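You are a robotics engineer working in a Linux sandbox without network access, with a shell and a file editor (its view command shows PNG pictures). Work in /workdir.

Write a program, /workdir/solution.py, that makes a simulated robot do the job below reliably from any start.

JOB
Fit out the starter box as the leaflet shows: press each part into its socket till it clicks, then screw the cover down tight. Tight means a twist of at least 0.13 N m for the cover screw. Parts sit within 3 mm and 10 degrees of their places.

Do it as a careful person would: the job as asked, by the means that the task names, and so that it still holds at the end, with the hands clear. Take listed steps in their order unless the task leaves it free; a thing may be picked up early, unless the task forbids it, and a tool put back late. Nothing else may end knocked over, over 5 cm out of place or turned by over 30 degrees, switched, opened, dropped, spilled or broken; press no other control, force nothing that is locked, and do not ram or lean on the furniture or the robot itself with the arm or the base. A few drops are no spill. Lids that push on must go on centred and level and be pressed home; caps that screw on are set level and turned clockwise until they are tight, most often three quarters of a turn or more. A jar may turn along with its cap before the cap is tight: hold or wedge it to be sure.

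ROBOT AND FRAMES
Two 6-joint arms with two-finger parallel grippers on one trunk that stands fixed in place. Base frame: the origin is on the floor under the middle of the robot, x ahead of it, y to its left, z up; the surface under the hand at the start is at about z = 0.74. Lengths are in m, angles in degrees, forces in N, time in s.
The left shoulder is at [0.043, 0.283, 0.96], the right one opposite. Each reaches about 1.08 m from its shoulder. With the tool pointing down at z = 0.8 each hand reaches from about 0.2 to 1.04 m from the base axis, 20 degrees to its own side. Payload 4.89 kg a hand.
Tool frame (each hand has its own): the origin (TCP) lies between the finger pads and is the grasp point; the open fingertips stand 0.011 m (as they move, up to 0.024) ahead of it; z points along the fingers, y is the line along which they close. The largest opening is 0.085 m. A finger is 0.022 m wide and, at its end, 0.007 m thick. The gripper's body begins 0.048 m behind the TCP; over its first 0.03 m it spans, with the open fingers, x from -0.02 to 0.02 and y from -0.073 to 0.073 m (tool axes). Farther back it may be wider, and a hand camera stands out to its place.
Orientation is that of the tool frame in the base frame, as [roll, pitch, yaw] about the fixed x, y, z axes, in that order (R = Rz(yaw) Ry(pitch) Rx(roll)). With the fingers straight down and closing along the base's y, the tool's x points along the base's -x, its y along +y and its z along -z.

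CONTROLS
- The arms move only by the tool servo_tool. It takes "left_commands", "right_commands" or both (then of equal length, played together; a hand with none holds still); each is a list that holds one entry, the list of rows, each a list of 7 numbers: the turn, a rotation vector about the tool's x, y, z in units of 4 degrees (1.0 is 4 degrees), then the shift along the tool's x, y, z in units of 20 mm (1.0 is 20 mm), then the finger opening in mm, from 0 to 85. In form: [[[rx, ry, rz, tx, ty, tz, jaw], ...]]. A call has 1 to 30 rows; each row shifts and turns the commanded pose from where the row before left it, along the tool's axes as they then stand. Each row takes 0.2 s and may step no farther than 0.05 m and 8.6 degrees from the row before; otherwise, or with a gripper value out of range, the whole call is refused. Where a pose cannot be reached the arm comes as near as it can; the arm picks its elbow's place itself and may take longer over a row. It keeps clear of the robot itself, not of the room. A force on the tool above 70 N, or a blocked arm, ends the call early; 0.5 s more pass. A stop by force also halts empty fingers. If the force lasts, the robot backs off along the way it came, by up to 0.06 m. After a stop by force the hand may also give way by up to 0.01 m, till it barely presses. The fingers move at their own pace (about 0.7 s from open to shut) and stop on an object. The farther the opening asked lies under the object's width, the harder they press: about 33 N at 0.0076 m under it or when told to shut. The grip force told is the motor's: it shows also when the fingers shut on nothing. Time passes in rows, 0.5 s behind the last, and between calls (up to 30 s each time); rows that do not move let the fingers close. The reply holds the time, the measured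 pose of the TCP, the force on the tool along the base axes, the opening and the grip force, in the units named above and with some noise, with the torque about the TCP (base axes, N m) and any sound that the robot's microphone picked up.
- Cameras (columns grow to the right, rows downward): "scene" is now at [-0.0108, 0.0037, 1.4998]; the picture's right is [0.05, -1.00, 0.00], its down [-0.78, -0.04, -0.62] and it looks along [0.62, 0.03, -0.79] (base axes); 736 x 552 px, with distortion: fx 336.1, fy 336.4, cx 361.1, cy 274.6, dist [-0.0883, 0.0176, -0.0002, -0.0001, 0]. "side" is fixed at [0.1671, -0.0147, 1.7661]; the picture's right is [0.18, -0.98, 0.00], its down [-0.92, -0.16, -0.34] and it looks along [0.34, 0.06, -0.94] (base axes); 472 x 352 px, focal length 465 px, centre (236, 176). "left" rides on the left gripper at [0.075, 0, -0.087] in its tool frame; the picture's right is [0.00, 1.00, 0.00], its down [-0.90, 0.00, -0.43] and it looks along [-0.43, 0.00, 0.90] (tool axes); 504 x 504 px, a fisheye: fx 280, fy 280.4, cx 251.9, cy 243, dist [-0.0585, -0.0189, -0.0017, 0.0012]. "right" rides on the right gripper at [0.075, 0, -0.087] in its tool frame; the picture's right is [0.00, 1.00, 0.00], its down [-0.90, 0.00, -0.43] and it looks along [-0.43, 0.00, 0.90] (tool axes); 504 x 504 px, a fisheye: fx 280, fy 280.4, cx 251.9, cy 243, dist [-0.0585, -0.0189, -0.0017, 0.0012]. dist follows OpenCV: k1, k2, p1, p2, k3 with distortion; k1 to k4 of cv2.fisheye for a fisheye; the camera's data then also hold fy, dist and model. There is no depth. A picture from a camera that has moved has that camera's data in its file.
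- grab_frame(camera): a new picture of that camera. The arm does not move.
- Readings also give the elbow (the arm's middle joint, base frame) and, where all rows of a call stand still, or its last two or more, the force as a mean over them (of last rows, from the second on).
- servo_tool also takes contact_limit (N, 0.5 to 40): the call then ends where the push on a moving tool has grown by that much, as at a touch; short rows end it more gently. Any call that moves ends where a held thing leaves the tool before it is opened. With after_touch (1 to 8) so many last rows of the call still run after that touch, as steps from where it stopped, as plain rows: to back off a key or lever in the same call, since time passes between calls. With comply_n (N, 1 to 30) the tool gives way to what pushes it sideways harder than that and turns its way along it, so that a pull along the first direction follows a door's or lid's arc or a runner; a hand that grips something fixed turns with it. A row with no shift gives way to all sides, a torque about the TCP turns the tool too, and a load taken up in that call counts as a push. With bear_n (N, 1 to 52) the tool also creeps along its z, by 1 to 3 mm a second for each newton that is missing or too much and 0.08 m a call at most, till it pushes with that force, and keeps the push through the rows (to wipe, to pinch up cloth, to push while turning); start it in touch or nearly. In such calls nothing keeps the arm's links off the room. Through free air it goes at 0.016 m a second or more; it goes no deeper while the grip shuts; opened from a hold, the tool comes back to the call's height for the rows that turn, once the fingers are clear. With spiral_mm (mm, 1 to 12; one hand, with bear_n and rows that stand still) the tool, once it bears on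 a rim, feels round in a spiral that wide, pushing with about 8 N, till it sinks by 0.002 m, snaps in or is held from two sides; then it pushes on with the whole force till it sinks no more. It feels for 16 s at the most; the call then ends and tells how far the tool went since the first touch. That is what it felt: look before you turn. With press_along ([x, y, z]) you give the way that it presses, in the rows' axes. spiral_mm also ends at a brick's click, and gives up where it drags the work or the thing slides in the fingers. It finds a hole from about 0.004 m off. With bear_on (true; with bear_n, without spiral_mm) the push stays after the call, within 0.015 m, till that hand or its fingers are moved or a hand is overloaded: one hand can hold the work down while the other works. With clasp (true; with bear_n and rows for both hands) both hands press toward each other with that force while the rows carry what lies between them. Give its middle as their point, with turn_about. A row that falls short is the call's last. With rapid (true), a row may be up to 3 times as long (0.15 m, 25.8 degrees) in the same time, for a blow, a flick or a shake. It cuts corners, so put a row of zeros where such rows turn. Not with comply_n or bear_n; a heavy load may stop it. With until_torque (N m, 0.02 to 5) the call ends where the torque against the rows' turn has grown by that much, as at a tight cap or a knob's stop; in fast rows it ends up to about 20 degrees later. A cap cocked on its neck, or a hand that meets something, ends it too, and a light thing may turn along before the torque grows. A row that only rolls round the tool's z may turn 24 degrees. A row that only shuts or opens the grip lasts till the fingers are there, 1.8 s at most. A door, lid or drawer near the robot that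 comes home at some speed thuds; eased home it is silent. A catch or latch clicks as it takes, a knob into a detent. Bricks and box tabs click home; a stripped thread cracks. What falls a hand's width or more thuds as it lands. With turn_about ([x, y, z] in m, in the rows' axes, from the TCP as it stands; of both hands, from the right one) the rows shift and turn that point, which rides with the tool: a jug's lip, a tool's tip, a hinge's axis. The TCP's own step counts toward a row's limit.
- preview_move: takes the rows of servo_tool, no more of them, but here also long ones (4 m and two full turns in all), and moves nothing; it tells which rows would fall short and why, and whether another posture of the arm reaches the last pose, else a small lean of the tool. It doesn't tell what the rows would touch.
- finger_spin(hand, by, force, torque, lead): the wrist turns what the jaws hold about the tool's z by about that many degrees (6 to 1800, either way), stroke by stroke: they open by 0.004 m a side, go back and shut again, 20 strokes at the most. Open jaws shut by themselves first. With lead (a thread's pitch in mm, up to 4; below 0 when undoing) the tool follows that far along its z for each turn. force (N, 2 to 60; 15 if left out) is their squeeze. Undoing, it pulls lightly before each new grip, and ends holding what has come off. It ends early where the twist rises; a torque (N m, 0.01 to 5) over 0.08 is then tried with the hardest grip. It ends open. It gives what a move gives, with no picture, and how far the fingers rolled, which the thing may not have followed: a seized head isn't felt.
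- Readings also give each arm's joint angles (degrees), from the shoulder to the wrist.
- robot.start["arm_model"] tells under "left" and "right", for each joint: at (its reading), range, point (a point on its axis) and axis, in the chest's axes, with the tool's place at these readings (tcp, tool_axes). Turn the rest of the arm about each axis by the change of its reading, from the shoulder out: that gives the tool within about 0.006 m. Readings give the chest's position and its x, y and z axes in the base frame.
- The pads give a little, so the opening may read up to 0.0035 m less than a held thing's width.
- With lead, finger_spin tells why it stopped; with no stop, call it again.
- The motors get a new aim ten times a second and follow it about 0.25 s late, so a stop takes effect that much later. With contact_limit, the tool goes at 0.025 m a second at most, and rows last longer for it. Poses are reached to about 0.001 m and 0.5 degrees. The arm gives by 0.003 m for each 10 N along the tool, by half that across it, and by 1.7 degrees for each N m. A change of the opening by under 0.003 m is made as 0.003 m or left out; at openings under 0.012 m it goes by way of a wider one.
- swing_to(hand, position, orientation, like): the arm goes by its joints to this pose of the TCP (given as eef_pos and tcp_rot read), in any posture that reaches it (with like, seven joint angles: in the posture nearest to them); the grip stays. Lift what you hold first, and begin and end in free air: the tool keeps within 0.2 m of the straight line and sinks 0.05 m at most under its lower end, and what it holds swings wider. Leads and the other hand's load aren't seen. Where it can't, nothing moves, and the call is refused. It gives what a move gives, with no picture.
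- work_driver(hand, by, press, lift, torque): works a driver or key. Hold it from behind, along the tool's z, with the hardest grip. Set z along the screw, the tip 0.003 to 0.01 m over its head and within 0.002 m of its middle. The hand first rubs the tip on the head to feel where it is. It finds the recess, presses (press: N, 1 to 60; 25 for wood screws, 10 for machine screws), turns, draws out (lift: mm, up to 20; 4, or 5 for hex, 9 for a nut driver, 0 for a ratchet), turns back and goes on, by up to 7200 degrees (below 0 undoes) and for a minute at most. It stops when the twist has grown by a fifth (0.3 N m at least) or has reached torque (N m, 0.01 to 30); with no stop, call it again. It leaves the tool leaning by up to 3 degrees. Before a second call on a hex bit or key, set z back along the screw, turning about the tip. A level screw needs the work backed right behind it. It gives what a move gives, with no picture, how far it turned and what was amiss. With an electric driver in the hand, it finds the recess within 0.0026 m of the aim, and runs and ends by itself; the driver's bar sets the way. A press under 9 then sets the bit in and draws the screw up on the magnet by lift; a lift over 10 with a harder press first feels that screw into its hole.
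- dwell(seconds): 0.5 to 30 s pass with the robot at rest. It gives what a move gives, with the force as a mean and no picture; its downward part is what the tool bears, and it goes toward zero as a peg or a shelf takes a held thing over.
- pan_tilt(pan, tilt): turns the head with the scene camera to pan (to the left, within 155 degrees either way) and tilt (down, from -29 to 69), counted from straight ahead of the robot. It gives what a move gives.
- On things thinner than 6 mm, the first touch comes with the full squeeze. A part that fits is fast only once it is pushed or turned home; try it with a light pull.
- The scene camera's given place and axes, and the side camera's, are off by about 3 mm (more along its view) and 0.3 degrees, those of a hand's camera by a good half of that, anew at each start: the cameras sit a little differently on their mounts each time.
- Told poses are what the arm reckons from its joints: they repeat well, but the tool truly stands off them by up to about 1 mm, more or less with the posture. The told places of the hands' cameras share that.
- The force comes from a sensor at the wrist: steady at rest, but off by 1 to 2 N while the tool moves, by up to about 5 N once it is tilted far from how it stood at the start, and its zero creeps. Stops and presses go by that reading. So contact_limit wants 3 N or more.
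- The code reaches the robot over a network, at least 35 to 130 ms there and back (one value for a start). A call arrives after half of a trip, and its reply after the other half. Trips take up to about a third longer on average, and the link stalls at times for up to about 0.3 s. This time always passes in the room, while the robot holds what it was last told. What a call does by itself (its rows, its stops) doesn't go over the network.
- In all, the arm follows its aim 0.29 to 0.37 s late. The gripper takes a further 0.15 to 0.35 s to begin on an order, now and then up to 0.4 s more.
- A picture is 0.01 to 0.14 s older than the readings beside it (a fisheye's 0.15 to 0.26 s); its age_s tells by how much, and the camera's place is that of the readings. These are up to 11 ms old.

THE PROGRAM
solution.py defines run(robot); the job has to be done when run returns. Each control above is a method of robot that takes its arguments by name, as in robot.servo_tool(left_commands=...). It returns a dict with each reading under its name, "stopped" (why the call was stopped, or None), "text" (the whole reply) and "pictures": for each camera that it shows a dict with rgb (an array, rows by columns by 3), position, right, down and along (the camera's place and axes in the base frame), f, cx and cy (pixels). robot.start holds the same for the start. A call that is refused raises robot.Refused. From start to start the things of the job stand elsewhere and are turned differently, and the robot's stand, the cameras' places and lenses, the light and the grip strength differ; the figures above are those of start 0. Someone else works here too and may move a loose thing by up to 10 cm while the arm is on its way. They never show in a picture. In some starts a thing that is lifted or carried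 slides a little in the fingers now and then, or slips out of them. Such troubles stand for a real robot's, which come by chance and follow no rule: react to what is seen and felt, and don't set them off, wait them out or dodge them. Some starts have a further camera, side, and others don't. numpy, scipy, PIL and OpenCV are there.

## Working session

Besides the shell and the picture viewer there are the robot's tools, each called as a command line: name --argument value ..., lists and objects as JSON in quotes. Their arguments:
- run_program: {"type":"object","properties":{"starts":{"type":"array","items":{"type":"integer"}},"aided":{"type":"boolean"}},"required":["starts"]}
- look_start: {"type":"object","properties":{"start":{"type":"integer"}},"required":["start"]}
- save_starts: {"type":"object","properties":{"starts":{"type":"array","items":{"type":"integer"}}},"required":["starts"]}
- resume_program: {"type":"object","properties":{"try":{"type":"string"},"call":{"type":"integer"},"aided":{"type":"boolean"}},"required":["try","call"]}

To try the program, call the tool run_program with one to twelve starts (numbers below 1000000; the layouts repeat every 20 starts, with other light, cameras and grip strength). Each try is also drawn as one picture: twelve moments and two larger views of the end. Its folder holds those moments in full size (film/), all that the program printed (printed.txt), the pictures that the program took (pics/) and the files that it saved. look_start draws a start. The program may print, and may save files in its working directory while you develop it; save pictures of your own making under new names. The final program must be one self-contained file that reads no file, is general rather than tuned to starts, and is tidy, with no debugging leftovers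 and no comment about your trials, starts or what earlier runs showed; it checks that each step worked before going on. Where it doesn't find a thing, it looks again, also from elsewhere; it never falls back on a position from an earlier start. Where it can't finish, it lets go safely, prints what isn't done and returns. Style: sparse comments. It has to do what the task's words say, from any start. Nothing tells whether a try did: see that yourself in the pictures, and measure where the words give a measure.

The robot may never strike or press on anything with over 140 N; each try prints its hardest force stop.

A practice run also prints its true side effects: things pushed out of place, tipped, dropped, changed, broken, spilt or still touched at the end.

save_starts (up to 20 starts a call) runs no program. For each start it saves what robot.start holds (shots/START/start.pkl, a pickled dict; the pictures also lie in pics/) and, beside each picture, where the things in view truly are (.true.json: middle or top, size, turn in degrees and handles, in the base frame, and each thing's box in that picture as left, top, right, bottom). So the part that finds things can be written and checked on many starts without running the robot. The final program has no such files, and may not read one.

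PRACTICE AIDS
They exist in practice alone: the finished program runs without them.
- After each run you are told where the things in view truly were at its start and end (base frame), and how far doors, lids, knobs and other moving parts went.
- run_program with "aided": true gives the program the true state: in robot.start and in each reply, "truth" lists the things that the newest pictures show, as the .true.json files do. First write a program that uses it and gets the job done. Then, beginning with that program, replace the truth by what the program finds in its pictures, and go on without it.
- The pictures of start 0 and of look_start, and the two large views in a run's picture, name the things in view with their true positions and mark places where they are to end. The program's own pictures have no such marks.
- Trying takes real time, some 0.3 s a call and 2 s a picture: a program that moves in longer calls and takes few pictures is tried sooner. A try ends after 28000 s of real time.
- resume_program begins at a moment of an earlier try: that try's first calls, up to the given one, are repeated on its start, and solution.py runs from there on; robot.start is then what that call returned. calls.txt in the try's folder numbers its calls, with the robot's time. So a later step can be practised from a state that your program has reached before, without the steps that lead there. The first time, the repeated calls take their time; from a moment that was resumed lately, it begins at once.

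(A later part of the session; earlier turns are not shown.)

View /workdir/tmp/a.png

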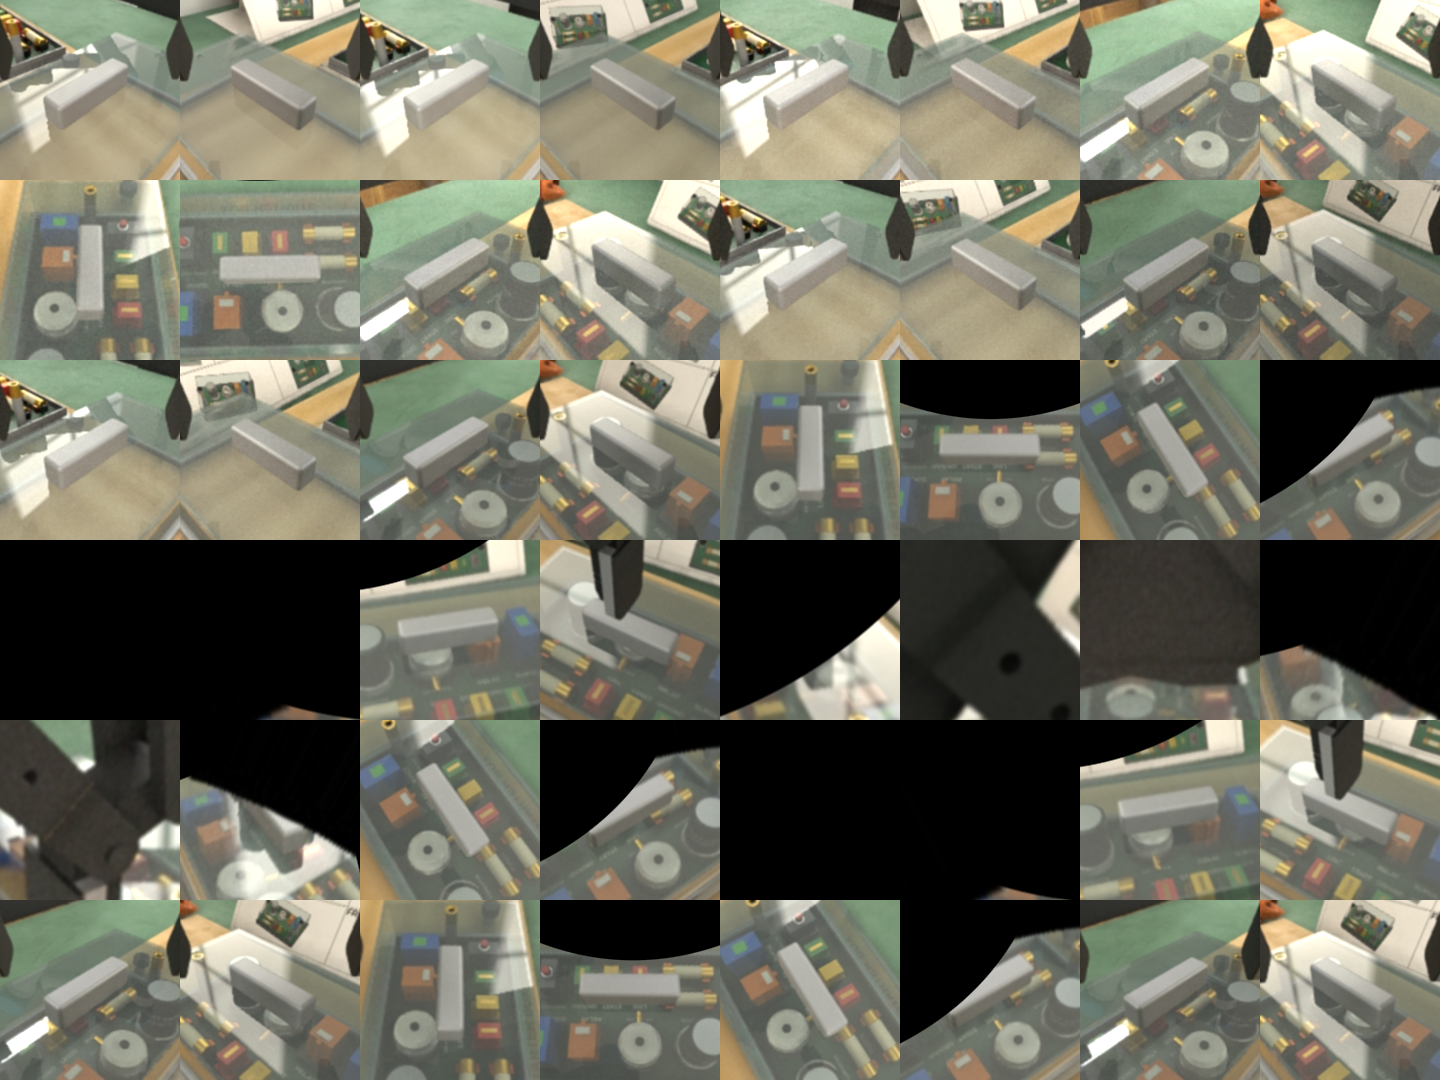

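```bash
cd /workdir && wc -l src/*.py && cat src/a_geom.py src/b_model.py
```

```text
  209 src/a_geom.py
  113 src/b_model.py
  230 src/c_vision.py
  161 src/d_find.py
  170 src/e_hand.py
   84 src/f_plan.py
  476 src/g_job.py
 1443 total
"""Fit out the starter box: press the parts into their sockets, put the cover on, screw it down.

Lengths are in mm and poses are 4 x 4 matrices in the robot's base frame.
"""
from collections import namedtuple
from functools import cache

import cv2
import numpy as np
from scipy.linalg import block_diag, inv
from scipy.ndimage import gaussian_filter
from scipy.spatial.transform import Rotation

X, Y, Z = np.eye(3)
RNG = np.random.default_rng(1)


# ---------------------------------------------------------------- geometry

def unit(v):
    return v / (np.linalg.norm(v, axis=-1, keepdims=True) + 1e-12)


def turn(vector):
    """Rotation matrices for rotation vectors in degrees."""
    vector = np.asarray(vector, float)
    return Rotation.from_rotvec(vector.reshape(-1, 3), degrees=True).as_matrix().reshape(vector.shape + (3,))


def angle(a, b):
    return np.degrees(np.arccos(np.clip(((a[..., :3, :3] * b[..., :3, :3]).sum((-1, -2)) - 1) / 2, -1, 1)))


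def pose(p=(0, 0, 0), R=np.eye(3)):
    p, R = np.asarray(p, float), np.asarray(R, float)
    T = np.zeros(np.broadcast_shapes(p.shape[:-1], R.shape[:-2]) + (4, 4))
    T[..., :3, :3], T[..., :3, 3], T[..., 3, 3] = R, p, 1
    return T


def spin(vector):
    return pose(R=turn(vector))


def raised(T, height):
    return pose(height * Z) @ T


def nudged(T, step):
    """Shift by step[:3] and turn about the pose's own origin by step[3:], both in base axes."""
    return pose(T[..., :3, 3] + step[..., :3], turn(step[..., 3:]) @ T[..., :3, :3])


def place(T, points):
    return np.asarray(points, float) @ np.swapaxes(T[..., :3, :3], -1, -2) + T[..., None, :3, 3]


def grid(*axes):
    return np.stack(np.meshgrid(*axes, indexing='ij'), -1).reshape(-1, len(axes)).astype(float)


def mids(length, step):
    n = max(1, int(round(length / step)))
    return (np.arange(n) + 0.5) / n


class Solid:
    """A convex body spanned by stacked rings of corners."""

    def __init__(self, rings, colour):
        self.rings, self.colour = np.array(rings, float), colour
        self.corners = self.rings.reshape(-1, 3)
        r, after = self.rings, np.roll(self.rings, -1, 1)
        side = unit(np.cross(after[1:] - r[:-1], r[1:] - after[:-1]))
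        cap = unit(np.cross(r[0, 1] - r[0, 0], r[0, 2] - r[0, 1]))
        self.normals = np.vstack([side.reshape(-1, 3), -cap, cap])
        self.offsets = (self.corners @ self.normals.T).max(0)
        self.low, self.high = self.corners.min(0), self.corners.max(0)
        bands = np.concatenate([[side[0] * 0 - cap], side, [side[0] * 0 + cap]])
        self.edges = np.concatenate([np.stack(e, -2).reshape(-1, 4, 3) for e in (
            (r, after, bands[:-1], bands[1:]), (r[:-1], r[1:], side, np.roll(side, 1, 1)))])
        self.quads = list(np.stack([r[:-1], after[:-1], after[1:], r[1:]], -2).reshape(-1, 4, 3))
        for ring in (r[0, ::-1], r[-1]):
            fan = [np.array([ring.mean(0), a, b, ring.mean(0)]) for a, b in zip(ring, np.roll(ring, -1, 0))]
            self.quads += [ring] if len(ring) == 4 else fan

    def at(self, T):
        return Solid(place(T, self.rings), self.colour)

    def gap(self, points):
        return (points @ self.normals.T - self.offsets).max(-1)

    def hides(self, points, eye, grow):
        a, b = points @ self.normals.T - self.offsets - grow, self.normals @ eye - self.offsets - grow
        t = a / (a - b + 1e-12)
        return ~((a > 0) & (b > 0)).any(1) & (np.where(a > 0, t, 0).max(1) < np.where(b > 0, t, 1).min(1))

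    def skin(self, step):
        """Points all over the surface, and their outward normals scaled by area."""
        points, normals = [], []
        for a, b, c, d in self.quads:
            u, v = grid(mids(np.linalg.norm(b - a), step), mids(np.linalg.norm(c - b), step)).T[..., None]
            points.append(a + u * (b - a) + v * (d - a) + u * v * (a - b + c - d))
            normals.append(np.cross(b - a + v * (a - b + c - d), d - a + u * (a - b + c - d)) / len(u))
        return np.vstack(points), np.vstack(normals)

    def wire(self, step):
        """Points along the edges, each with its stretch of the edge and the normals of its two faces."""
        rows = []
        for a, b, n, m in self.edges:
            us = mids(np.linalg.norm(b - a), step)
            rows += [(a + u * (b - a), (b - a) / len(us), n, m) for u in us]
        return np.array(rows)


def slab(levels, colour=None, at=(0, 0)):
    """Rectangular solid from (z, length along x, length along y) levels."""
    signs = np.array([[1, -1], [1, 1], [-1, 1], [-1, -1]]) / 2
    return Solid([np.c_[signs * (sx, sy) + at, [z] * 4] for z, sx, sy in levels], colour)


def box(sx, sy, z0, z1, colour=None, at=(0, 0)):
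    return slab([(z0, sx, sy), (z1, sx, sy)], colour, at)


def cushion(sx, sy, sz, r, colour):
    """Box about the origin with its edges rounded to radius r."""
    a = np.radians(grid(np.arange(0, 360, 90), [0, 45, 90]).sum(1))
    corners = np.repeat([[1, 1], [-1, 1], [-1, -1], [1, -1]], 3, 0) * (sx / 2 - r, sy / 2 - r)
    return Solid([np.c_[corners + r * np.cos(b) * np.c_[np.cos(a), np.sin(a)], [np.sign(b) * (sz / 2 - r) + r * np.sin(b)] * 12]
                  for b in np.radians([-80, -45, -0.01, 0.01, 45, 80])], colour)


def lathe(levels, colour=None, at=(0, 0), n=24):
    """Round solid from (z, radius) levels."""
    a = np.arange(n) * 2 * np.pi / n
    return Solid([np.c_[r * np.cos(a) + at[0], r * np.sin(a) + at[1], [z] * n] for z, r in levels], colour)


def rod(r, z0, z1, colour=None, at=(0, 0), n=24):
    return lathe([(z0, r), (z1, r)], colour, at, n)


class Thing:
    """Solids that move together. Those with a colour are the ones looked for in pictures."""

    def __init__(self, name, solids, T=None):
        self.name, self.solids, self.T = name, solids, T
        self.marks = [s for s in solids if s.colour]
        self.corners = np.vstack([s.corners for s in solids])
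        self.low, self.high, self.size = self.corners.min(0), self.corners.max(0), np.linalg.norm(self.corners, axis=1).max()

    @cache
    def shell(self):
        return np.vstack([s.skin(max(3, self.size / 15))[0] for s in self.solids] + [s.corners for s in self.solids])

    @cache
    def wire(self, step):
        return np.concatenate([s.wire(step) for s in self.marks])

    @cache
    def patches(self):
        """Each colour with the points and normals of the outer surface that has it."""
        parts = {}
        for solid in self.marks:
            points, normals = solid.skin(max(4.5, np.linalg.norm(solid.high - solid.low) / 16))
            free = np.all([s.gap(points + unit(normals)) > 0 for s in self.solids], 0)
            parts.setdefault(solid.colour, []).append(np.c_[points, normals][free])
        return [(colour, *np.hsplit(np.vstack(rows), 2)) for colour, rows in parts.items()]


def inside(columns, low, high):
    x, y, z = columns
    return np.flatnonzero((z < high[2]) & (z > low[2]) & (x > low[0]) & (x < high[0]) & (y > low[1]) & (y < high[1]))


def gap(things, points, most=10):
    """How far each point is from the nearest thing (negative inside), up to most."""
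    flat = np.ascontiguousarray(points.reshape(-1, 3).T)
    out = np.full(flat.shape[1], float(most))
    low, high = flat.min(1, initial=1e9) - most, flat.max(1, initial=-1e9) + most
    for thing in things:
        R, p = thing.T[:3, :3], thing.T[:3, 3]
        if (p + thing.size > low).all() and (p - thing.size < high).all():
            local = R.T @ flat - (R.T @ p)[:, None]
            near = inside(local, thing.low - most, thing.high + most)
            local = local[:, near]
            for s in thing.solids if len(near) else ():
                k = inside(local, s.low - most, s.high + most)
                if len(k):
                    out[near[k]] = np.minimum(out[near[k]], (s.normals @ local[:, k] - s.offsets[:, None]).max(0))
    return out.reshape(points.shape[:-1])


def hidden(things, points, eye, grow=0.0):
    out = np.zeros(len(points), bool)
    for thing in things if len(points) else ():
        R, p = thing.T[:3, :3], thing.T[:3, 3]
        local, e = (points - p) @ R, (eye - p) @ R
        ray = e - local
        length = (ray * ray).sum(1)
        for s in thing.solids:
            to = (s.low + s.high) / 2 - local
            miss = to - ray * np.clip((to * ray).sum(1) / length, 0, 1)[:, None]
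            near = np.flatnonzero(~out & ((miss * miss).sum(1) < (np.linalg.norm(s.high - s.low) / 2 + 2) ** 2))
            if len(near):
                out[near] = s.hides(local[near], e, grow)
    return out


# ---------------------------------------------------------------- the kit
# The base's and the board's origin is the middle of the base, on the board's top.

TABLE, FLOOR, POST = -17, 12, 72
CLIPS = [(-44.6, 58.2), (-15.2, 58.2)]
CRADLES = [(25, -262), (25, -316)]
HOLDERS = [(-47, 147), (-47, -155)]
HOLES = [(0, 98), (0, -98)]


def socket(sx, sy, rim, colour, at):
    return [box(sx + 6.6, sy + 6.6, FLOOR, rim, colour, at), box(sx + 0.6, sy + 0.6, rim, rim + 0.05, 'pcb', at)]


def ring(r, colour, at):
    return [rod(r + 3.7, FLOOR, 22, colour, at, 32), rod(r + 0.4, 22, 22.05, 'pcb', at, 32)]


def base_solids():
    solids = [box(124, 214, 0, FLOOR, 'pcb'), box(138, 228, 0, FLOOR - 1)]
    for side in (-1, 1):
        solids += [box(3, 220, FLOOR, 22, 'white', (63.5 * side, 0)), box(130, 3, FLOOR, 22, 'white', (0, 108.5 * side))]
        for x, y in CLIPS:
            solids += [box(21, 9, FLOOR, 26, at=(x, y + 19.5 * side)), box(12, 3, FLOOR, 24, at=(x, y + 27.3 * side))]
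    for at in HOLES:
        solids += [rod(6.3, FLOOR, 56, None, at, 12), rod(6.3, 56, POST, 'brass', at)]
    for y, colour in ((10, 'red'), (-18, 'yellow'), (-46, 'green')):
        solids += socket(20, 14, 20, colour, (-34, y))
    solids += socket(30, 16, 21, 'grey', (-33, -77)) + socket(36, 18, 21, 'grey', (30, -74))
    return solids + [box(38.3, 28.6, FLOOR, 21, 'grey', (28, -38))] + ring(17, 'white', (30, 64)) + ring(20, 'grey', (30, 10))


def board_solids():
    solids = [box(240, 700, TABLE, 0, 'wood', (25, 0)), box(900, 1500, TABLE - 30, TABLE, at=(50, 0)), box(144, 234, 0, 6)]
    solids += [box(900, 50, TABLE, 900, at=(50, -725)), box(50, 1500, TABLE, 900, at=(465, 0))]
    solids += [rod(7.5, 0, 15, None, at, 12) for at in HOLDERS]
    return solids + [box(6, 20, 0, 9, at=(x + dx, y)) for dx in (-17, 17) for x, y in CRADLES]


def leaflet_solids():
    """The leaning sheet with its prop, and the strip of table that shows at its foot."""
    levels = [[(back, -210, z), (back, 210, z), (front, 210, z), (front, -210, z)] for z, front, back in ((0, -95, 96), (265, 50, 53))]
    return [Solid(levels, 'white'), box(30, 420, -1, 0, 'table', (-110, 0))]


def plug(sx, sy, height, colour):
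    return slab([(-height / 2, sx - 1.6, sy - 1.6), (0.8 - height / 2, sx, sy), (height / 2, sx, sy)], colour)


def badge(x, sx, sy, z, beside, contrast):
    """Points on the mark at a part's top end, points beside it, and the least contrast between them."""
    mark = grid(x + np.linspace(-sx, sx, 7) / 2, np.linspace(-sy, sy, 3) / 2, [z])
    return mark, (mark + np.c_[beside, [0] * len(beside)][:, None]).reshape(-1, 3) if beside else None, contrast


HALF_TURN = spin([0 * Z, 180 * Z])
FULL_TURN = spin(np.arange(0, 360, 15)[:, None] * Z)
FLIPS = spin([0 * X, 180 * X])


class Part(Thing):
    """A loose thing, drawn upright about the middle of its first solid, by which it is gripped.

    The body is what its pose is fitted by, the trim tells its ends and sides apart. seat is its place in the base's
    frame, twins are the turns that leave it alike, lean is how far the tool may lean when putting it there, and
    stand is where the board keeps it, if it has a place of its own.
    """

    def __init__(self, name, body, seat, twins, trim=(), mark=None, lean=2, stand=None):
        super().__init__(name, [*body, *trim])
        self.body, self.trim = Thing(name, body), Thing(name, trim) if trim else None
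        self.seat, self.twins, self.mark, self.lean, self.stand = seat, twins, mark, lean, stand
        self.half, self.round = body[0].high, len(body[0].rings[0]) > 12
        self.seated = self.tight = False
        self.last, self.gripped, self.mishaps = None, 0, 0


def fuses():
    body = [rod(7, -13, 13, 'cream'), rod(7, 13, 25.5, 'brass'), rod(7, -25.5, -13, 'brass')]
    twins = (FULL_TURN[:, None] @ FLIPS).reshape(-1, 4, 4)
    return [Part('fuse', body, pose((*at, 23), turn(90 * X)), twins, lean=17) for at in CLIPS]


def plugs():
    def part(name, body, x, y, twins, trim=(), mark=None):
        return Part(name, [body], pose((x, y, FLOOR + body.high[2])), twins, trim, mark)

    def jumper(colour, y, contrast):
        return part(colour + ' jumper', plug(20, 14, 24, colour), -34, y, HALF_TURN,
                    mark=badge(0, 10, 1.5, 12, [(0, 4.3), (0, -4.3)], contrast))

    keyed = HALF_TURN[:1]
    switch = lathe([(-14, 19.2), (-13.2, 19.9), (2, 19.9), (10, 18.4), (14, 14.5)], 'white', n=48)
    nipple = rod(2.5, 20, 32, 'brass', n=8).at(pose((0, 0, -4), turn(-90 * Y)))
    can = lathe([(-26, 16.2), (-25.2, 17), (24.6, 17), (26, 15.6)], 'black', n=24)
    return [jumper('green', -46, 0.2), jumper('yellow', -18, 0.1), jumper('red', 10, 0.2),
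            part('breaker', plug(30, 16, 30, 'grey'), -33, -77, HALF_TURN, [rod(4, 17, 23, 'red', n=12)]),
            part('air switch', switch, 30, 10, keyed, [nipple], badge(0, 3, 3, 14, [(0, 9), (0, -9), (9, 0), (-9, 0)], 0.4)),
            part('capacitor', can, 30, 64, FULL_TURN, mark=badge(0, 16, 16, 26, [], 0.8)),
            part('relay', plug(28, 22, 36, 'orange'), 29.7, -38, keyed, [box(3.5, 4, -18, 18, 'orange', (-15.75, 0))],
                 badge(-8.5, 3, 8, 18, [(8.5, 0), (15, 0)], 0.3)),
            part('surge module', plug(36, 18, 42, 'blue'), 30, -74, HALF_TURN, mark=badge(0, 6, 7, 21, [(12, 0), (-12, 0)], 0.3))]


def cover():
    hood = [box(220, 130, -62, -10, 'white'), box(227, 137, -72, -62, 'white')]
    return Part('cover', [cushion(70, 18, 20, 2.5, 'white')], pose((0, 0, 86), turn(90 * Z)), HALF_TURN, hood, stand=(25, 245, 0))


def screws():
    knob, shaft = rod(10.7, -6, 6, 'black'), rod(2.3, -21, -6, 'white', n=8)
    return [Part('screw', [knob], pose((*hole, 90)), FULL_TURN, [shaft], stand=(*holder, 2)) for hole, holder in zip(HOLES, HOLDERS)]
```

```bash
cd /workdir && cat src/c_vision.py
```

```text
# ---------------------------------------------------------------- pictures

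# name: (colour in full light, deepest shade, gloss)
PAINTS = {
    'wood': ((240, 195, 128), 0.3, 10), 'table': ((132, 161, 126), 0.15, 6), 'pcb': ((56, 103, 65), 0.3, 21),
    'red': ((248, 64, 54), 0.22, 32), 'yellow': ((280, 222, 35), 0.2, 45), 'green': ((86, 181, 88), 0.2, 26),
    'orange': ((272, 144, 36), 0.22, 24), 'blue': ((64, 110, 190), 0.22, 22), 'brass': ((228, 172, 60), 0.3, 24),
    'cream': ((284, 260, 209), 0.6, 12), 'white': ((275, 259, 235), 0.35, 18), 'grey': ((118, 116, 112), 0.3, 18),
    'black': ((73, 70, 64), 0.3, 18)}
GROUNDS = {'wood': (200, 165, 110), 'table': (118, 146, 118)}


def paint_tables():
    """For each paint, how well each of 64 x 64 x 64 colours speaks for it."""
    density, n = {}, 200000
    for name, (colour, deepest, gloss) in PAINTS.items():
        shade = RNG.uniform(deepest, 1, (n, 1))
        bounce = np.exp((1 - shade) * RNG.random((n, 2)) @ [[0.17, 0, -0.28], [-0.14, 0, -0.1]])
        rgb = (shade * colour * bounce + RNG.exponential(gloss, (n, 1)) * (1, 0.96, 0.88)) * RNG.normal(1, 0.02, (n, 3))
        counts = np.bincount(np.clip(rgb / 5, 0, 63).astype(int) @ (4096, 64, 1), minlength=64 ** 3)
        density[name] = gaussian_filter(counts.reshape(64, 64, 64) / n, 0.5).ravel()
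    rival = {name: d * (1.5 if name in GROUNDS else 0.15) for name, d in density.items()}
    total = sum(rival.values()) + 1e-6
    return {name: np.float32(d / (d + total - rival[name])) for name, d in density.items()}


PAINT_TABLES = paint_tables()


class Camera:
    """What is learnt about a camera: its colour gains and how it really sits on its mount."""

    def __init__(self):
        self.gain, self.mount = np.ones(3, np.float32), np.eye(4)


class Shot:
    def __init__(self, picture, camera, fingers=None):
        """fingers: whether the hand's fingers are wide open, to mask them; None for no mask."""
        u, _, vt = np.linalg.svd(np.array([picture['right'], picture['down'], picture['along']], float).T)
        self.told, self.camera = pose(np.array(picture['position']) * 1000, u @ vt), camera
        self.focal = np.array([picture['f'], picture.get('fy', picture['f'])], np.float32)
        self.centre = np.array([picture['cx'], picture['cy']], np.float32)
        self.dist, self.fisheye = [float(k) for k in picture.get('dist', [0] * 4)], picture.get('model') == 'fisheye'
        self.rgb = cv2.GaussianBlur(picture['rgb'].astype(np.float32), (0, 0), 0.6)
        self.clear = np.zeros(self.rgb.shape[:2], np.float32)
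        self.clear[2:-2, 2:-2] = 1
        if fingers is not None:
            v, u = np.indices(self.clear.shape)
            x, y = abs(u - self.centre[0]) / self.focal[0], (v - self.centre[1]) / self.focal[1]
            between = (x < 0.3) & (y + 0.9 * x < 0.74) & (y < 0.55) & fingers
            self.clear *= (np.hypot(x, y) < 0.92) & ((y < 0.12) | between)
        self.maps = {}

    @property
    def T(self):
        return self.told @ self.camera.mount

    @property
    def eye(self):
        return self.T[:3, 3]

    def project(self, points):
        T, k = self.T.astype(points.dtype), self.dist
        q = (points - T[:3, 3]) @ T[:3, :3]
        r = np.sqrt(q[..., 0] ** 2 + q[..., 1] ** 2) + 1e-6
        a = np.minimum(np.arctan2(r, q[..., 2]), 1.2) if self.fisheye else np.minimum(r / np.maximum(q[..., 2], 1), 2)
        a2 = a * a
        a = a * (1 + a2 * (k[0] + a2 * (k[1] + (a2 * (k[2] + a2 * k[3]) if self.fisheye else 0))))
        return q[..., :2] * (a / r)[..., None] * self.focal + self.centre

    def colours(self, uv):
        return lookup(self.rgb, uv) * self.camera.gain

    def paint(self, name, blur=0):
        """How likely each pixel shows that paint; 0 where the hand or the lens's rim is."""
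        if (name, blur) not in self.maps:
            if blur:
                image = cv2.GaussianBlur(self.paint(name), (0, 0), blur)
            else:
                cells = np.minimum(self.rgb * self.camera.gain / 5, 63).astype(np.int32)
                image = PAINT_TABLES[name][cells[..., 0] * 4096 + cells[..., 1] * 64 + cells[..., 2]] * self.clear
            self.maps[name, blur] = image
        return self.maps[name, blur]

    def ridges(self, blur):
        if blur not in self.maps:
            slope = np.sqrt(sum((cv2.Sobel(self.rgb * self.camera.gain, -1, dx, 1 - dx) ** 2).sum(2) for dx in (0, 1))) / 8
            self.maps[blur] = cv2.GaussianBlur(slope / (slope + 14) * self.clear, (0, 0), blur)
        return self.maps[blur]

    def sees(self, points, things, grow=0.0):
        seen = lookup(self.clear, self.project(points)) > 0.99
        lifted = points[seen] + unit(self.eye - points[seen]) * 0.3
        seen[seen] = ~hidden(things, lifted, self.eye, grow)
        return seen


def lookup(image, uv):
    flat = np.asarray(uv, np.float32).reshape(-1, 2)
    padded = np.zeros((len(flat) // 256 + 1, 256, 2), np.float32)
    padded.reshape(-1, 2)[:len(flat)] = flat
    values = cv2.remap(image, padded, None, cv2.INTER_LINEAR)
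    return values.reshape((-1,) + image.shape[2:])[:len(flat)].reshape(uv.shape[:-1] + image.shape[2:])


def balance(shots, points, things, paint):
    """Set the camera's gains so that these points of a known surface get its colour."""
    seen = np.vstack([lookup(s.rgb, s.project(points[s.sees(points, things)])) for s in shots])
    if len(seen) > 20:
        shots[0].camera.gain = np.float32(GROUNDS[paint] / np.median(seen, 0))
        for shot in shots:
            shot.maps.clear()


def coverage(thing, shots, poses, blur):
    """For each pose, how well the thing's colours fill its outline, from about -1 to 1."""
    score, area = np.zeros(len(poses)), 0
    for colour, points, normals in thing.patches():
        points = place(poses, points).astype(np.float32)
        for shot in shots:
            towards = np.einsum('nij,ni->nj', poses[:, :3, :3], unit(shot.eye - poses[:, :3, 3]))
            values = lookup(2 * shot.paint(colour, blur) - shot.clear, shot.project(points))
            score += (np.maximum(towards @ normals.T, 0) * values).sum(1)
            area += np.linalg.norm(normals, axis=1).sum() / 4
    return score / area


def outlining(thing, shots, poses, blur):
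    """For each pose, how much contrast there is along the thing's outline."""
    wire, score = thing.wire(max(5, thing.size / 12)), 0
    for shot in shots:
        towards = np.einsum('nij,ni->nj', poses[:, :3, :3], unit(shot.eye - poses[:, :3, 3]))
        i, k = np.nonzero((towards @ wire[:, 2].T) * (towards @ wire[:, 3].T) < 0)
        points = np.einsum('nij,nj->ni', poses[i, :3, :3], wire[k, 0]) + poses[i, :3, 3]
        values, lengths = lookup(shot.ridges(blur), shot.project(points.astype(np.float32))), np.linalg.norm(wire[k, 1], axis=1)
        score += np.bincount(i, values * lengths, len(poses)) / (np.bincount(i, lengths, len(poses)) + 1e-6)
    return score / len(shots)


def climb(thing, shots, others, poses, spread, keep, rounds, blur=2):
    """Improve the best of these poses by random steps of that spread. Best first."""
    def merit(poses, blur):
        sunk = -gap(others, place(poses, thing.solids[0].corners[::1 + len(thing.solids[0].corners) // 24]), 0).min(1)
        return coverage(thing, shots, poses, blur) + 2 * outlining(thing, shots, poses, blur) - 0.04 * np.maximum(sunk - 2, 0)

    poses = poses[np.argsort(-np.concatenate([merit(poses[i:i + 600], blur) for i in range(0, len(poses), 600)]))[:keep]]
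    for scale in np.geomspace(1, 0.15, rounds):
        steps = RNG.normal(size=(len(poses), 20, 6)) * spread * scale * (RNG.random((len(poses), 20, 6)) < 0.6)
        steps[:, 0] = 0
        tries = nudged(poses[:, None], steps)
        scores = merit(tries.reshape(-1, 4, 4), blur if scale > 0.5 else blur / 2).reshape(len(poses), -1)
        poses = tries[np.arange(len(poses)), scores.argmax(1)]
    return poses[np.argsort(-scores.max(1))]


def visible_edges(thing, shot, others):
    wire = thing.wire(max(2, thing.size / 40))
    points, (along, a, b) = place(thing.T, wire[:, 0]), np.moveaxis(wire[:, 1:] @ thing.T[:3, :3].T, 1, 0)
    towards = unit(shot.eye - points)
    fa, fb = (a * towards).sum(1), (b * towards).sum(1)
    keep = (fa * fb < 0) | ((np.minimum(fa, fb) > 0.2) & ((a * b).sum(1) < 0.5))
    keep[keep] = shot.sees(points[keep] + unit(a + b)[keep] * 0.2, [thing]) & shot.sees(points[keep], others, -1)
    return points[keep], unit(along[keep])


def edge_offsets(shot, points, along, reach):
    """How many pixels off the nearest strong edge is, how strong, and how it moves with the point."""
    uv = shot.project(points)
    tangent = unit(shot.project(points + along * 0.1) - uv)
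    normal = tangent[:, ::-1] * (1, -1)
    steps = np.arange(-reach - 1.5, reach + 1.6, 0.5)
    line = uv[:, None] + steps[:, None] * normal[:, None]
    profile = sum(shot.colours(line + k * tangent[:, None]) for k in (-1.2, 0, 1.2)) / 3
    slope = np.linalg.norm(profile[:, 4:] - profile[:, :-4], axis=2) / 2
    before, here, after = slope[:, :-2], slope[:, 1:-1], slope[:, 2:]
    steps = steps[3:-3]
    merit = np.sqrt(here) * ((here >= before) & (here > after)) * np.exp(-(steps / reach) ** 2)
    at = np.arange(len(points)), merit.argmax(1)
    fine = 0.25 * (after - before)[at] / np.maximum((2 * here - before - after)[at], 1e-6)
    strength = np.clip((here[at] - 3) / 10, 0, 1) * (merit[at] > 0)
    moves = np.stack([((shot.project(points + 0.1 * e) - uv) * normal).sum(1) * 10 for e in np.eye(3)], 1)
    return steps[at[1]] + np.clip(fine, -0.25, 0.25), strength, moves


def refine(thing, shots, others, spread, reaches=(4, 3, 2, 2), calibrate=False, axes=np.eye(3)):
    """Move the thing, and with calibrate the camera's mount, till its edges lie on those in the shots.

    spread is how far the pose may be off along and about the axes. Returns the share of edges that match.
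    """
    sigma = block_diag(axes, axes, np.eye(6)) * np.r_[spread, np.array([3, 3, 3, 0.3, 0.3, 0.3]) * calibrate]
    total, share = np.zeros(12), 0
    for reach in reaches:
        rows = []
        for shot in shots:
            points, along = visible_edges(thing, shot, others)
            if len(points):
                offset, strength, moves = edge_offsets(shot, points, along, reach)
                R = shot.T[:3, :3]
                rows.append(np.c_[offset, strength, moves, np.radians(np.cross(points - thing.T[:3, 3], moves)),
                                  -moves @ R, -np.radians(np.cross(points - shot.eye, moves)) @ R])
        if sum(len(r) for r in rows) < 12:
            return 0
        rows = np.vstack(rows)
        offset, strength, J = rows[:, 0], rows[:, 1], rows[:, 2:] @ sigma
        step = np.zeros(12)
        for _ in range(5):
            weight = strength / (1 + ((offset - J @ step) / (0.25 * reach)) ** 2)
            step = np.linalg.solve(J.T * weight @ J + np.eye(12), J.T * weight @ offset - total)
        total += step
        share = np.mean(np.sqrt(strength) * np.exp(-((offset - J @ step) / 0.8) ** 2))
        thing.T = nudged(thing.T, (sigma @ step)[:6])
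        if calibrate:
            shots[0].camera.mount = shots[0].camera.mount @ nudged(np.eye(4), (sigma @ step)[6:])
    return share


def filling(thing, shot, others):
    """How much of the thing shows in the shot, and how much of that has its colour."""
    shown = right = whole = 0
    for colour, points, normals in thing.patches():
        points = place(thing.T, points)
        weight = (normals @ thing.T[:3, :3].T * unit(shot.eye - points)).sum(1)
        points, weight = points[weight > 0], weight[weight > 0]
        seen = weight * (shot.sees(points, [thing]) & shot.sees(points, others, -1))
        whole, shown = whole + weight.sum(), shown + seen.sum()
        right += seen @ lookup(shot.paint(colour), shot.project(points))
    return shown / whole, right / max(shown, 1e-6)
```

```bash
cd /workdir && cat src/d_find.py
```

```text
# ---------------------------------------------------------------- finding things

FLAT = np.array([1, 1, 0, 0, 0, 1])
ANY_TURN = Rotation.random(500, random_state=1).as_matrix()
RESTING = (turn(np.arange(0, 180, 15)[:, None, None] * Z) @ turn([0 * X, 90 * X, 90 * Y])).reshape(-1, 3, 3)


def match(thing, shots, others):
    """How much of what shows of the thing has its colour; None if too little shows."""
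    shown, right = np.array([filling(thing, s, others) for s in shots]).T
    return shown @ right / shown.sum() if shown.sum() > 0.5 else None


def levelling(part, R):
    """The least turn (a vector, degrees) that lets the part rest on a flat top."""
    ups = [R[:, 2], unit(Z - R[2, 2] * R[:, 2])] if part.round else list(R.T)
    up = max(ups, key=lambda u: abs(u[2]))
    return unit(np.cross(up * np.sign(up[2]), Z)) * np.degrees(np.arccos(min(1, abs(up[2]))))


def plausible(part, T, others):
    """Up to 1 for a pose in which the part rests on something, sinks into nothing and isn't its twin."""
    if gap([t for t in others if t.name == part.name], T[None, :3, 3])[0] < 0:
        return 0
    clearance, propped = gap(others, place(T, part.body.shell())).min(), part.body.low[2] - part.low[2]
    level = np.linalg.norm(levelling(part, T[:3, :3])) < 5
    return np.exp(-max(0, clearance - propped - 2, -clearance - 2) / 8) * (1 if level else 0.9)


def fit(part, shots, others, near):
    """Fit the part's whole pose near a point. Returns how well it fits, from 0 to 1."""
    body = part.body
    shots = sorted((s for s in shots if s.sees(near[None], others, -3)[0]), key=lambda s: np.linalg.norm(s.eye - near))[:6]
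    if len(shots) < 2:
        return 0
    level = climb(body, shots, others, pose(near, RESTING), np.array([6, 6, 6, 0, 0, 0]), 3, 5)
    level = [climb(body, shots, others, pose(level[0, :3, 3], RESTING[k::3]), np.array([3, 3, 3, 0, 0, 10]), 2, 9)[0] for k in range(3)]
    free = climb(body, shots, others, pose(level[0][:3, 3] + RNG.normal(0, 3, (len(ANY_TURN), 3)), ANY_TURN), np.array([4, 4, 4, 14, 14, 14]), 10, 14)
    results = []
    for T in level + list(free):
        corners = place(T, body.solids[0].corners)
        if len(results) < 7 and all(gap([Thing('', body.solids, U)], corners).max() > 1.5 for _, U in results):
            body.T = T
            share = refine(body, shots, others, [3, 3, 3, 6, 6, 6])
            results.append((share * np.sqrt(match(body, shots, others) or 0) * plausible(part, body.T, others), body.T))
    filled = coverage(body, shots, np.array([T for _, T in results]), 1)
    quality, part.T = results[np.argmax([q for q, _ in results] + 1.0 * filled)]
    return quality


def spots(part, shots, others, area):
    """Places in the area (x, y, z axes of a grid) where all shots show the part's colour, likeliest first."""
    points = grid(*area).astype(np.float32)
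    votes = seen = 0
    for shot in shots:
        uv = shot.project(points)
        votes, seen = votes + lookup(shot.paint(part.solids[0].colour, 2.5), uv), seen + lookup(shot.clear, uv)
    score, room = (votes / np.maximum(seen, 2)) ** 2, part.half.min() - 3
    score[score > 0.05] *= gap(others, points[score > 0.05], room + 1) > room
    score = score.reshape([len(a) for a in area])
    score = (score - 0.7 * gaussian_filter(score.max(2), 5)[..., None]).ravel()
    keep = np.flatnonzero(score > 0.08)
    found = []
    while len(keep) and len(found) < 16:
        found.append(points[keep[score[keep].argmax()]].astype(float))
        keep = keep[np.linalg.norm(points[keep] - found[-1], axis=1) > 30]
    return found


def search(part, shots, others, area):
    best = 0, None
    for near in spots(part, shots, others, area):
        best = max(best, (fit(part, shots, others, near), part.T), key=lambda r: r[0])
        if best[0] > 0.5:
            break
    part.T = best[1]
    return best[0]


def scan(thing, shots, reach, step, spread=FLAT):
    """Find a big thing that stands within reach (x, y, yaw) of its present pose. Returns the share of edges that match."""
    xs, ys, yaws = (np.linspace(-r, r, 1 + int(2 * r / s)) for r, s in zip(reach, (step, step, 6)))
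    poses = nudged(thing.T, grid(xs, ys, [0], [0], [0], yaws))
    poses = climb(thing, shots, [], poses, spread * [step, step, step / 2, 3, 3, 4], 24, 12, 5)
    results = []
    for thing.T in climb(thing, shots, [], poses, spread * [4, 4, 2, 1, 1, 1], 8, 8):
        results.append((refine(thing, shots, [], spread * [3, 3, 2, 1, 1, 1], (6, 4, 3, 2)), thing.T))
    share, thing.T = max(results, key=lambda r: r[0])
    return share


def fit_cover(cover, shots, others):
    """The clear hood's outline gives the rough pose and its handle the exact one. Returns how well the handle fits."""
    scan(cover, shots, (110, 110, 36), 10)
    handle, results = cover.body, []
    for handle.T in cover.T @ pose(grid([-8, -4, 0, 4, 8], [0], [0, 4])):
        results.append((refine(handle, shots, others, [3, 3, 3, 0, 0, 2], (6, 4, 3, 2, 2)), handle.T))
    share, cover.T = max(results, key=lambda r: r[0])
    return share


def evidence(part, T, shots, others):
    """How much the shots speak for the part's top mark and trim being where pose T has them; 0 if out of sight."""
    total = -2.0 if part.trim and gap(others, place(T, part.trim.corners)).min() < -4 else 0.0
    for shot in shots:
        if part.trim:
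            part.trim.T = part.body.T = T
            shown, right = filling(part.trim, shot, others + [part.body])
            total += shown * (2 * right + 3 * outlining(part.trim, [shot], T[None], 0.7)[0] - 1.55)
        if part.mark:
            mark, beside, least = part.mark
            facing = unit(shot.eye - T[:3, 3]) @ T[:3, 2]
            if facing > 0.3 and shot.sees(place(T, mark), others, -1).mean() > 0.9:
                here = shot.colours(shot.project(place(T, mark))).mean(0)
                if beside is None:
                    contrast = np.log(here / PAINTS['black'][0] / (0.45 + 0.55 * max(T[2, 2], 0))).mean() * 1.7
                else:
                    there = np.median(shot.colours(shot.project(place(T, beside))), 0)
                    contrast = np.linalg.norm(np.log((here + 20) / (there + 20)))
                total += 2 * facing ** 2 * min(contrast / least - 1, 1.5)
    return total


def orient(part, shots, others):
    """Of the poses that the body leaves open, take the one that the marks show."""
    if part.mark or part.trim:
        turns = spin(np.arange(0, 360, 5)[:, None] * Z) if part.round and len(part.twins) == 1 else HALF_TURN
        poses = (part.T @ FLIPS[:, None] @ turns).reshape(-1, 4, 4)
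        part.T = max(poses, key=lambda T: evidence(part, T, shots, others))


def settle(part, shots, others):
    """Make the pose exact, and level if the shots allow it. Returns the share of edges that match."""
    share = refine(part, shots, others, [2, 2, 2, 4, 4, 4])
    free, levels = part.T, levelling(part, part.T[:3, :3])
    if np.linalg.norm(levels) < 8:
        part.T = nudged(free, np.r_[0, 0, 0, levels])
        level_share = refine(part, shots, others, [2, 2, 2, 0, 0, 4])
        if level_share > 0.92 * share or np.linalg.norm(levels) < max(2.5, 60 / part.body.size):
            return level_share
        part.T = free
    return share


def heaps(shots, known, area, top):
    """Whatever else hides the table, such as a towel, as upright prisms over the area (x, y, z axes of a grid)."""
    points, bare, seen = grid(*area), 0, 0
    for shot in shots:
        uv, sees = shot.project(points), shot.sees(points, known)
        bare, seen = bare + sees * lookup(shot.paint('table', 1) + shot.paint('wood', 1), uv), seen + sees
    covered = np.uint8((seen >= 2) & (bare < 0.25 * seen) & (gap(known, points, 6) > 5)).reshape(len(area[0]), -1)
    covered = cv2.morphologyEx(cv2.morphologyEx(covered, cv2.MORPH_CLOSE, np.ones((3, 3))), cv2.MORPH_OPEN, np.ones((5, 5)))
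    found = []
    for contour in cv2.findContours(covered, cv2.RETR_EXTERNAL, cv2.CHAIN_APPROX_SIMPLE)[0]:
        if cv2.contourArea(contour) > 120:
            j, i = cv2.approxPolyDP(cv2.convexHull(contour, clockwise=True), 0.7, True)[:, 0].T
            outline = np.c_[area[0][i], area[1][j]]
            rings = [np.c_[outline - outline.mean(0), [z] * len(i)] for z in (0, top)]
            found.append(Thing('cloth', [Solid(rings, None)], pose((*outline.mean(0), area[2][0] - 8))))
    return found
```

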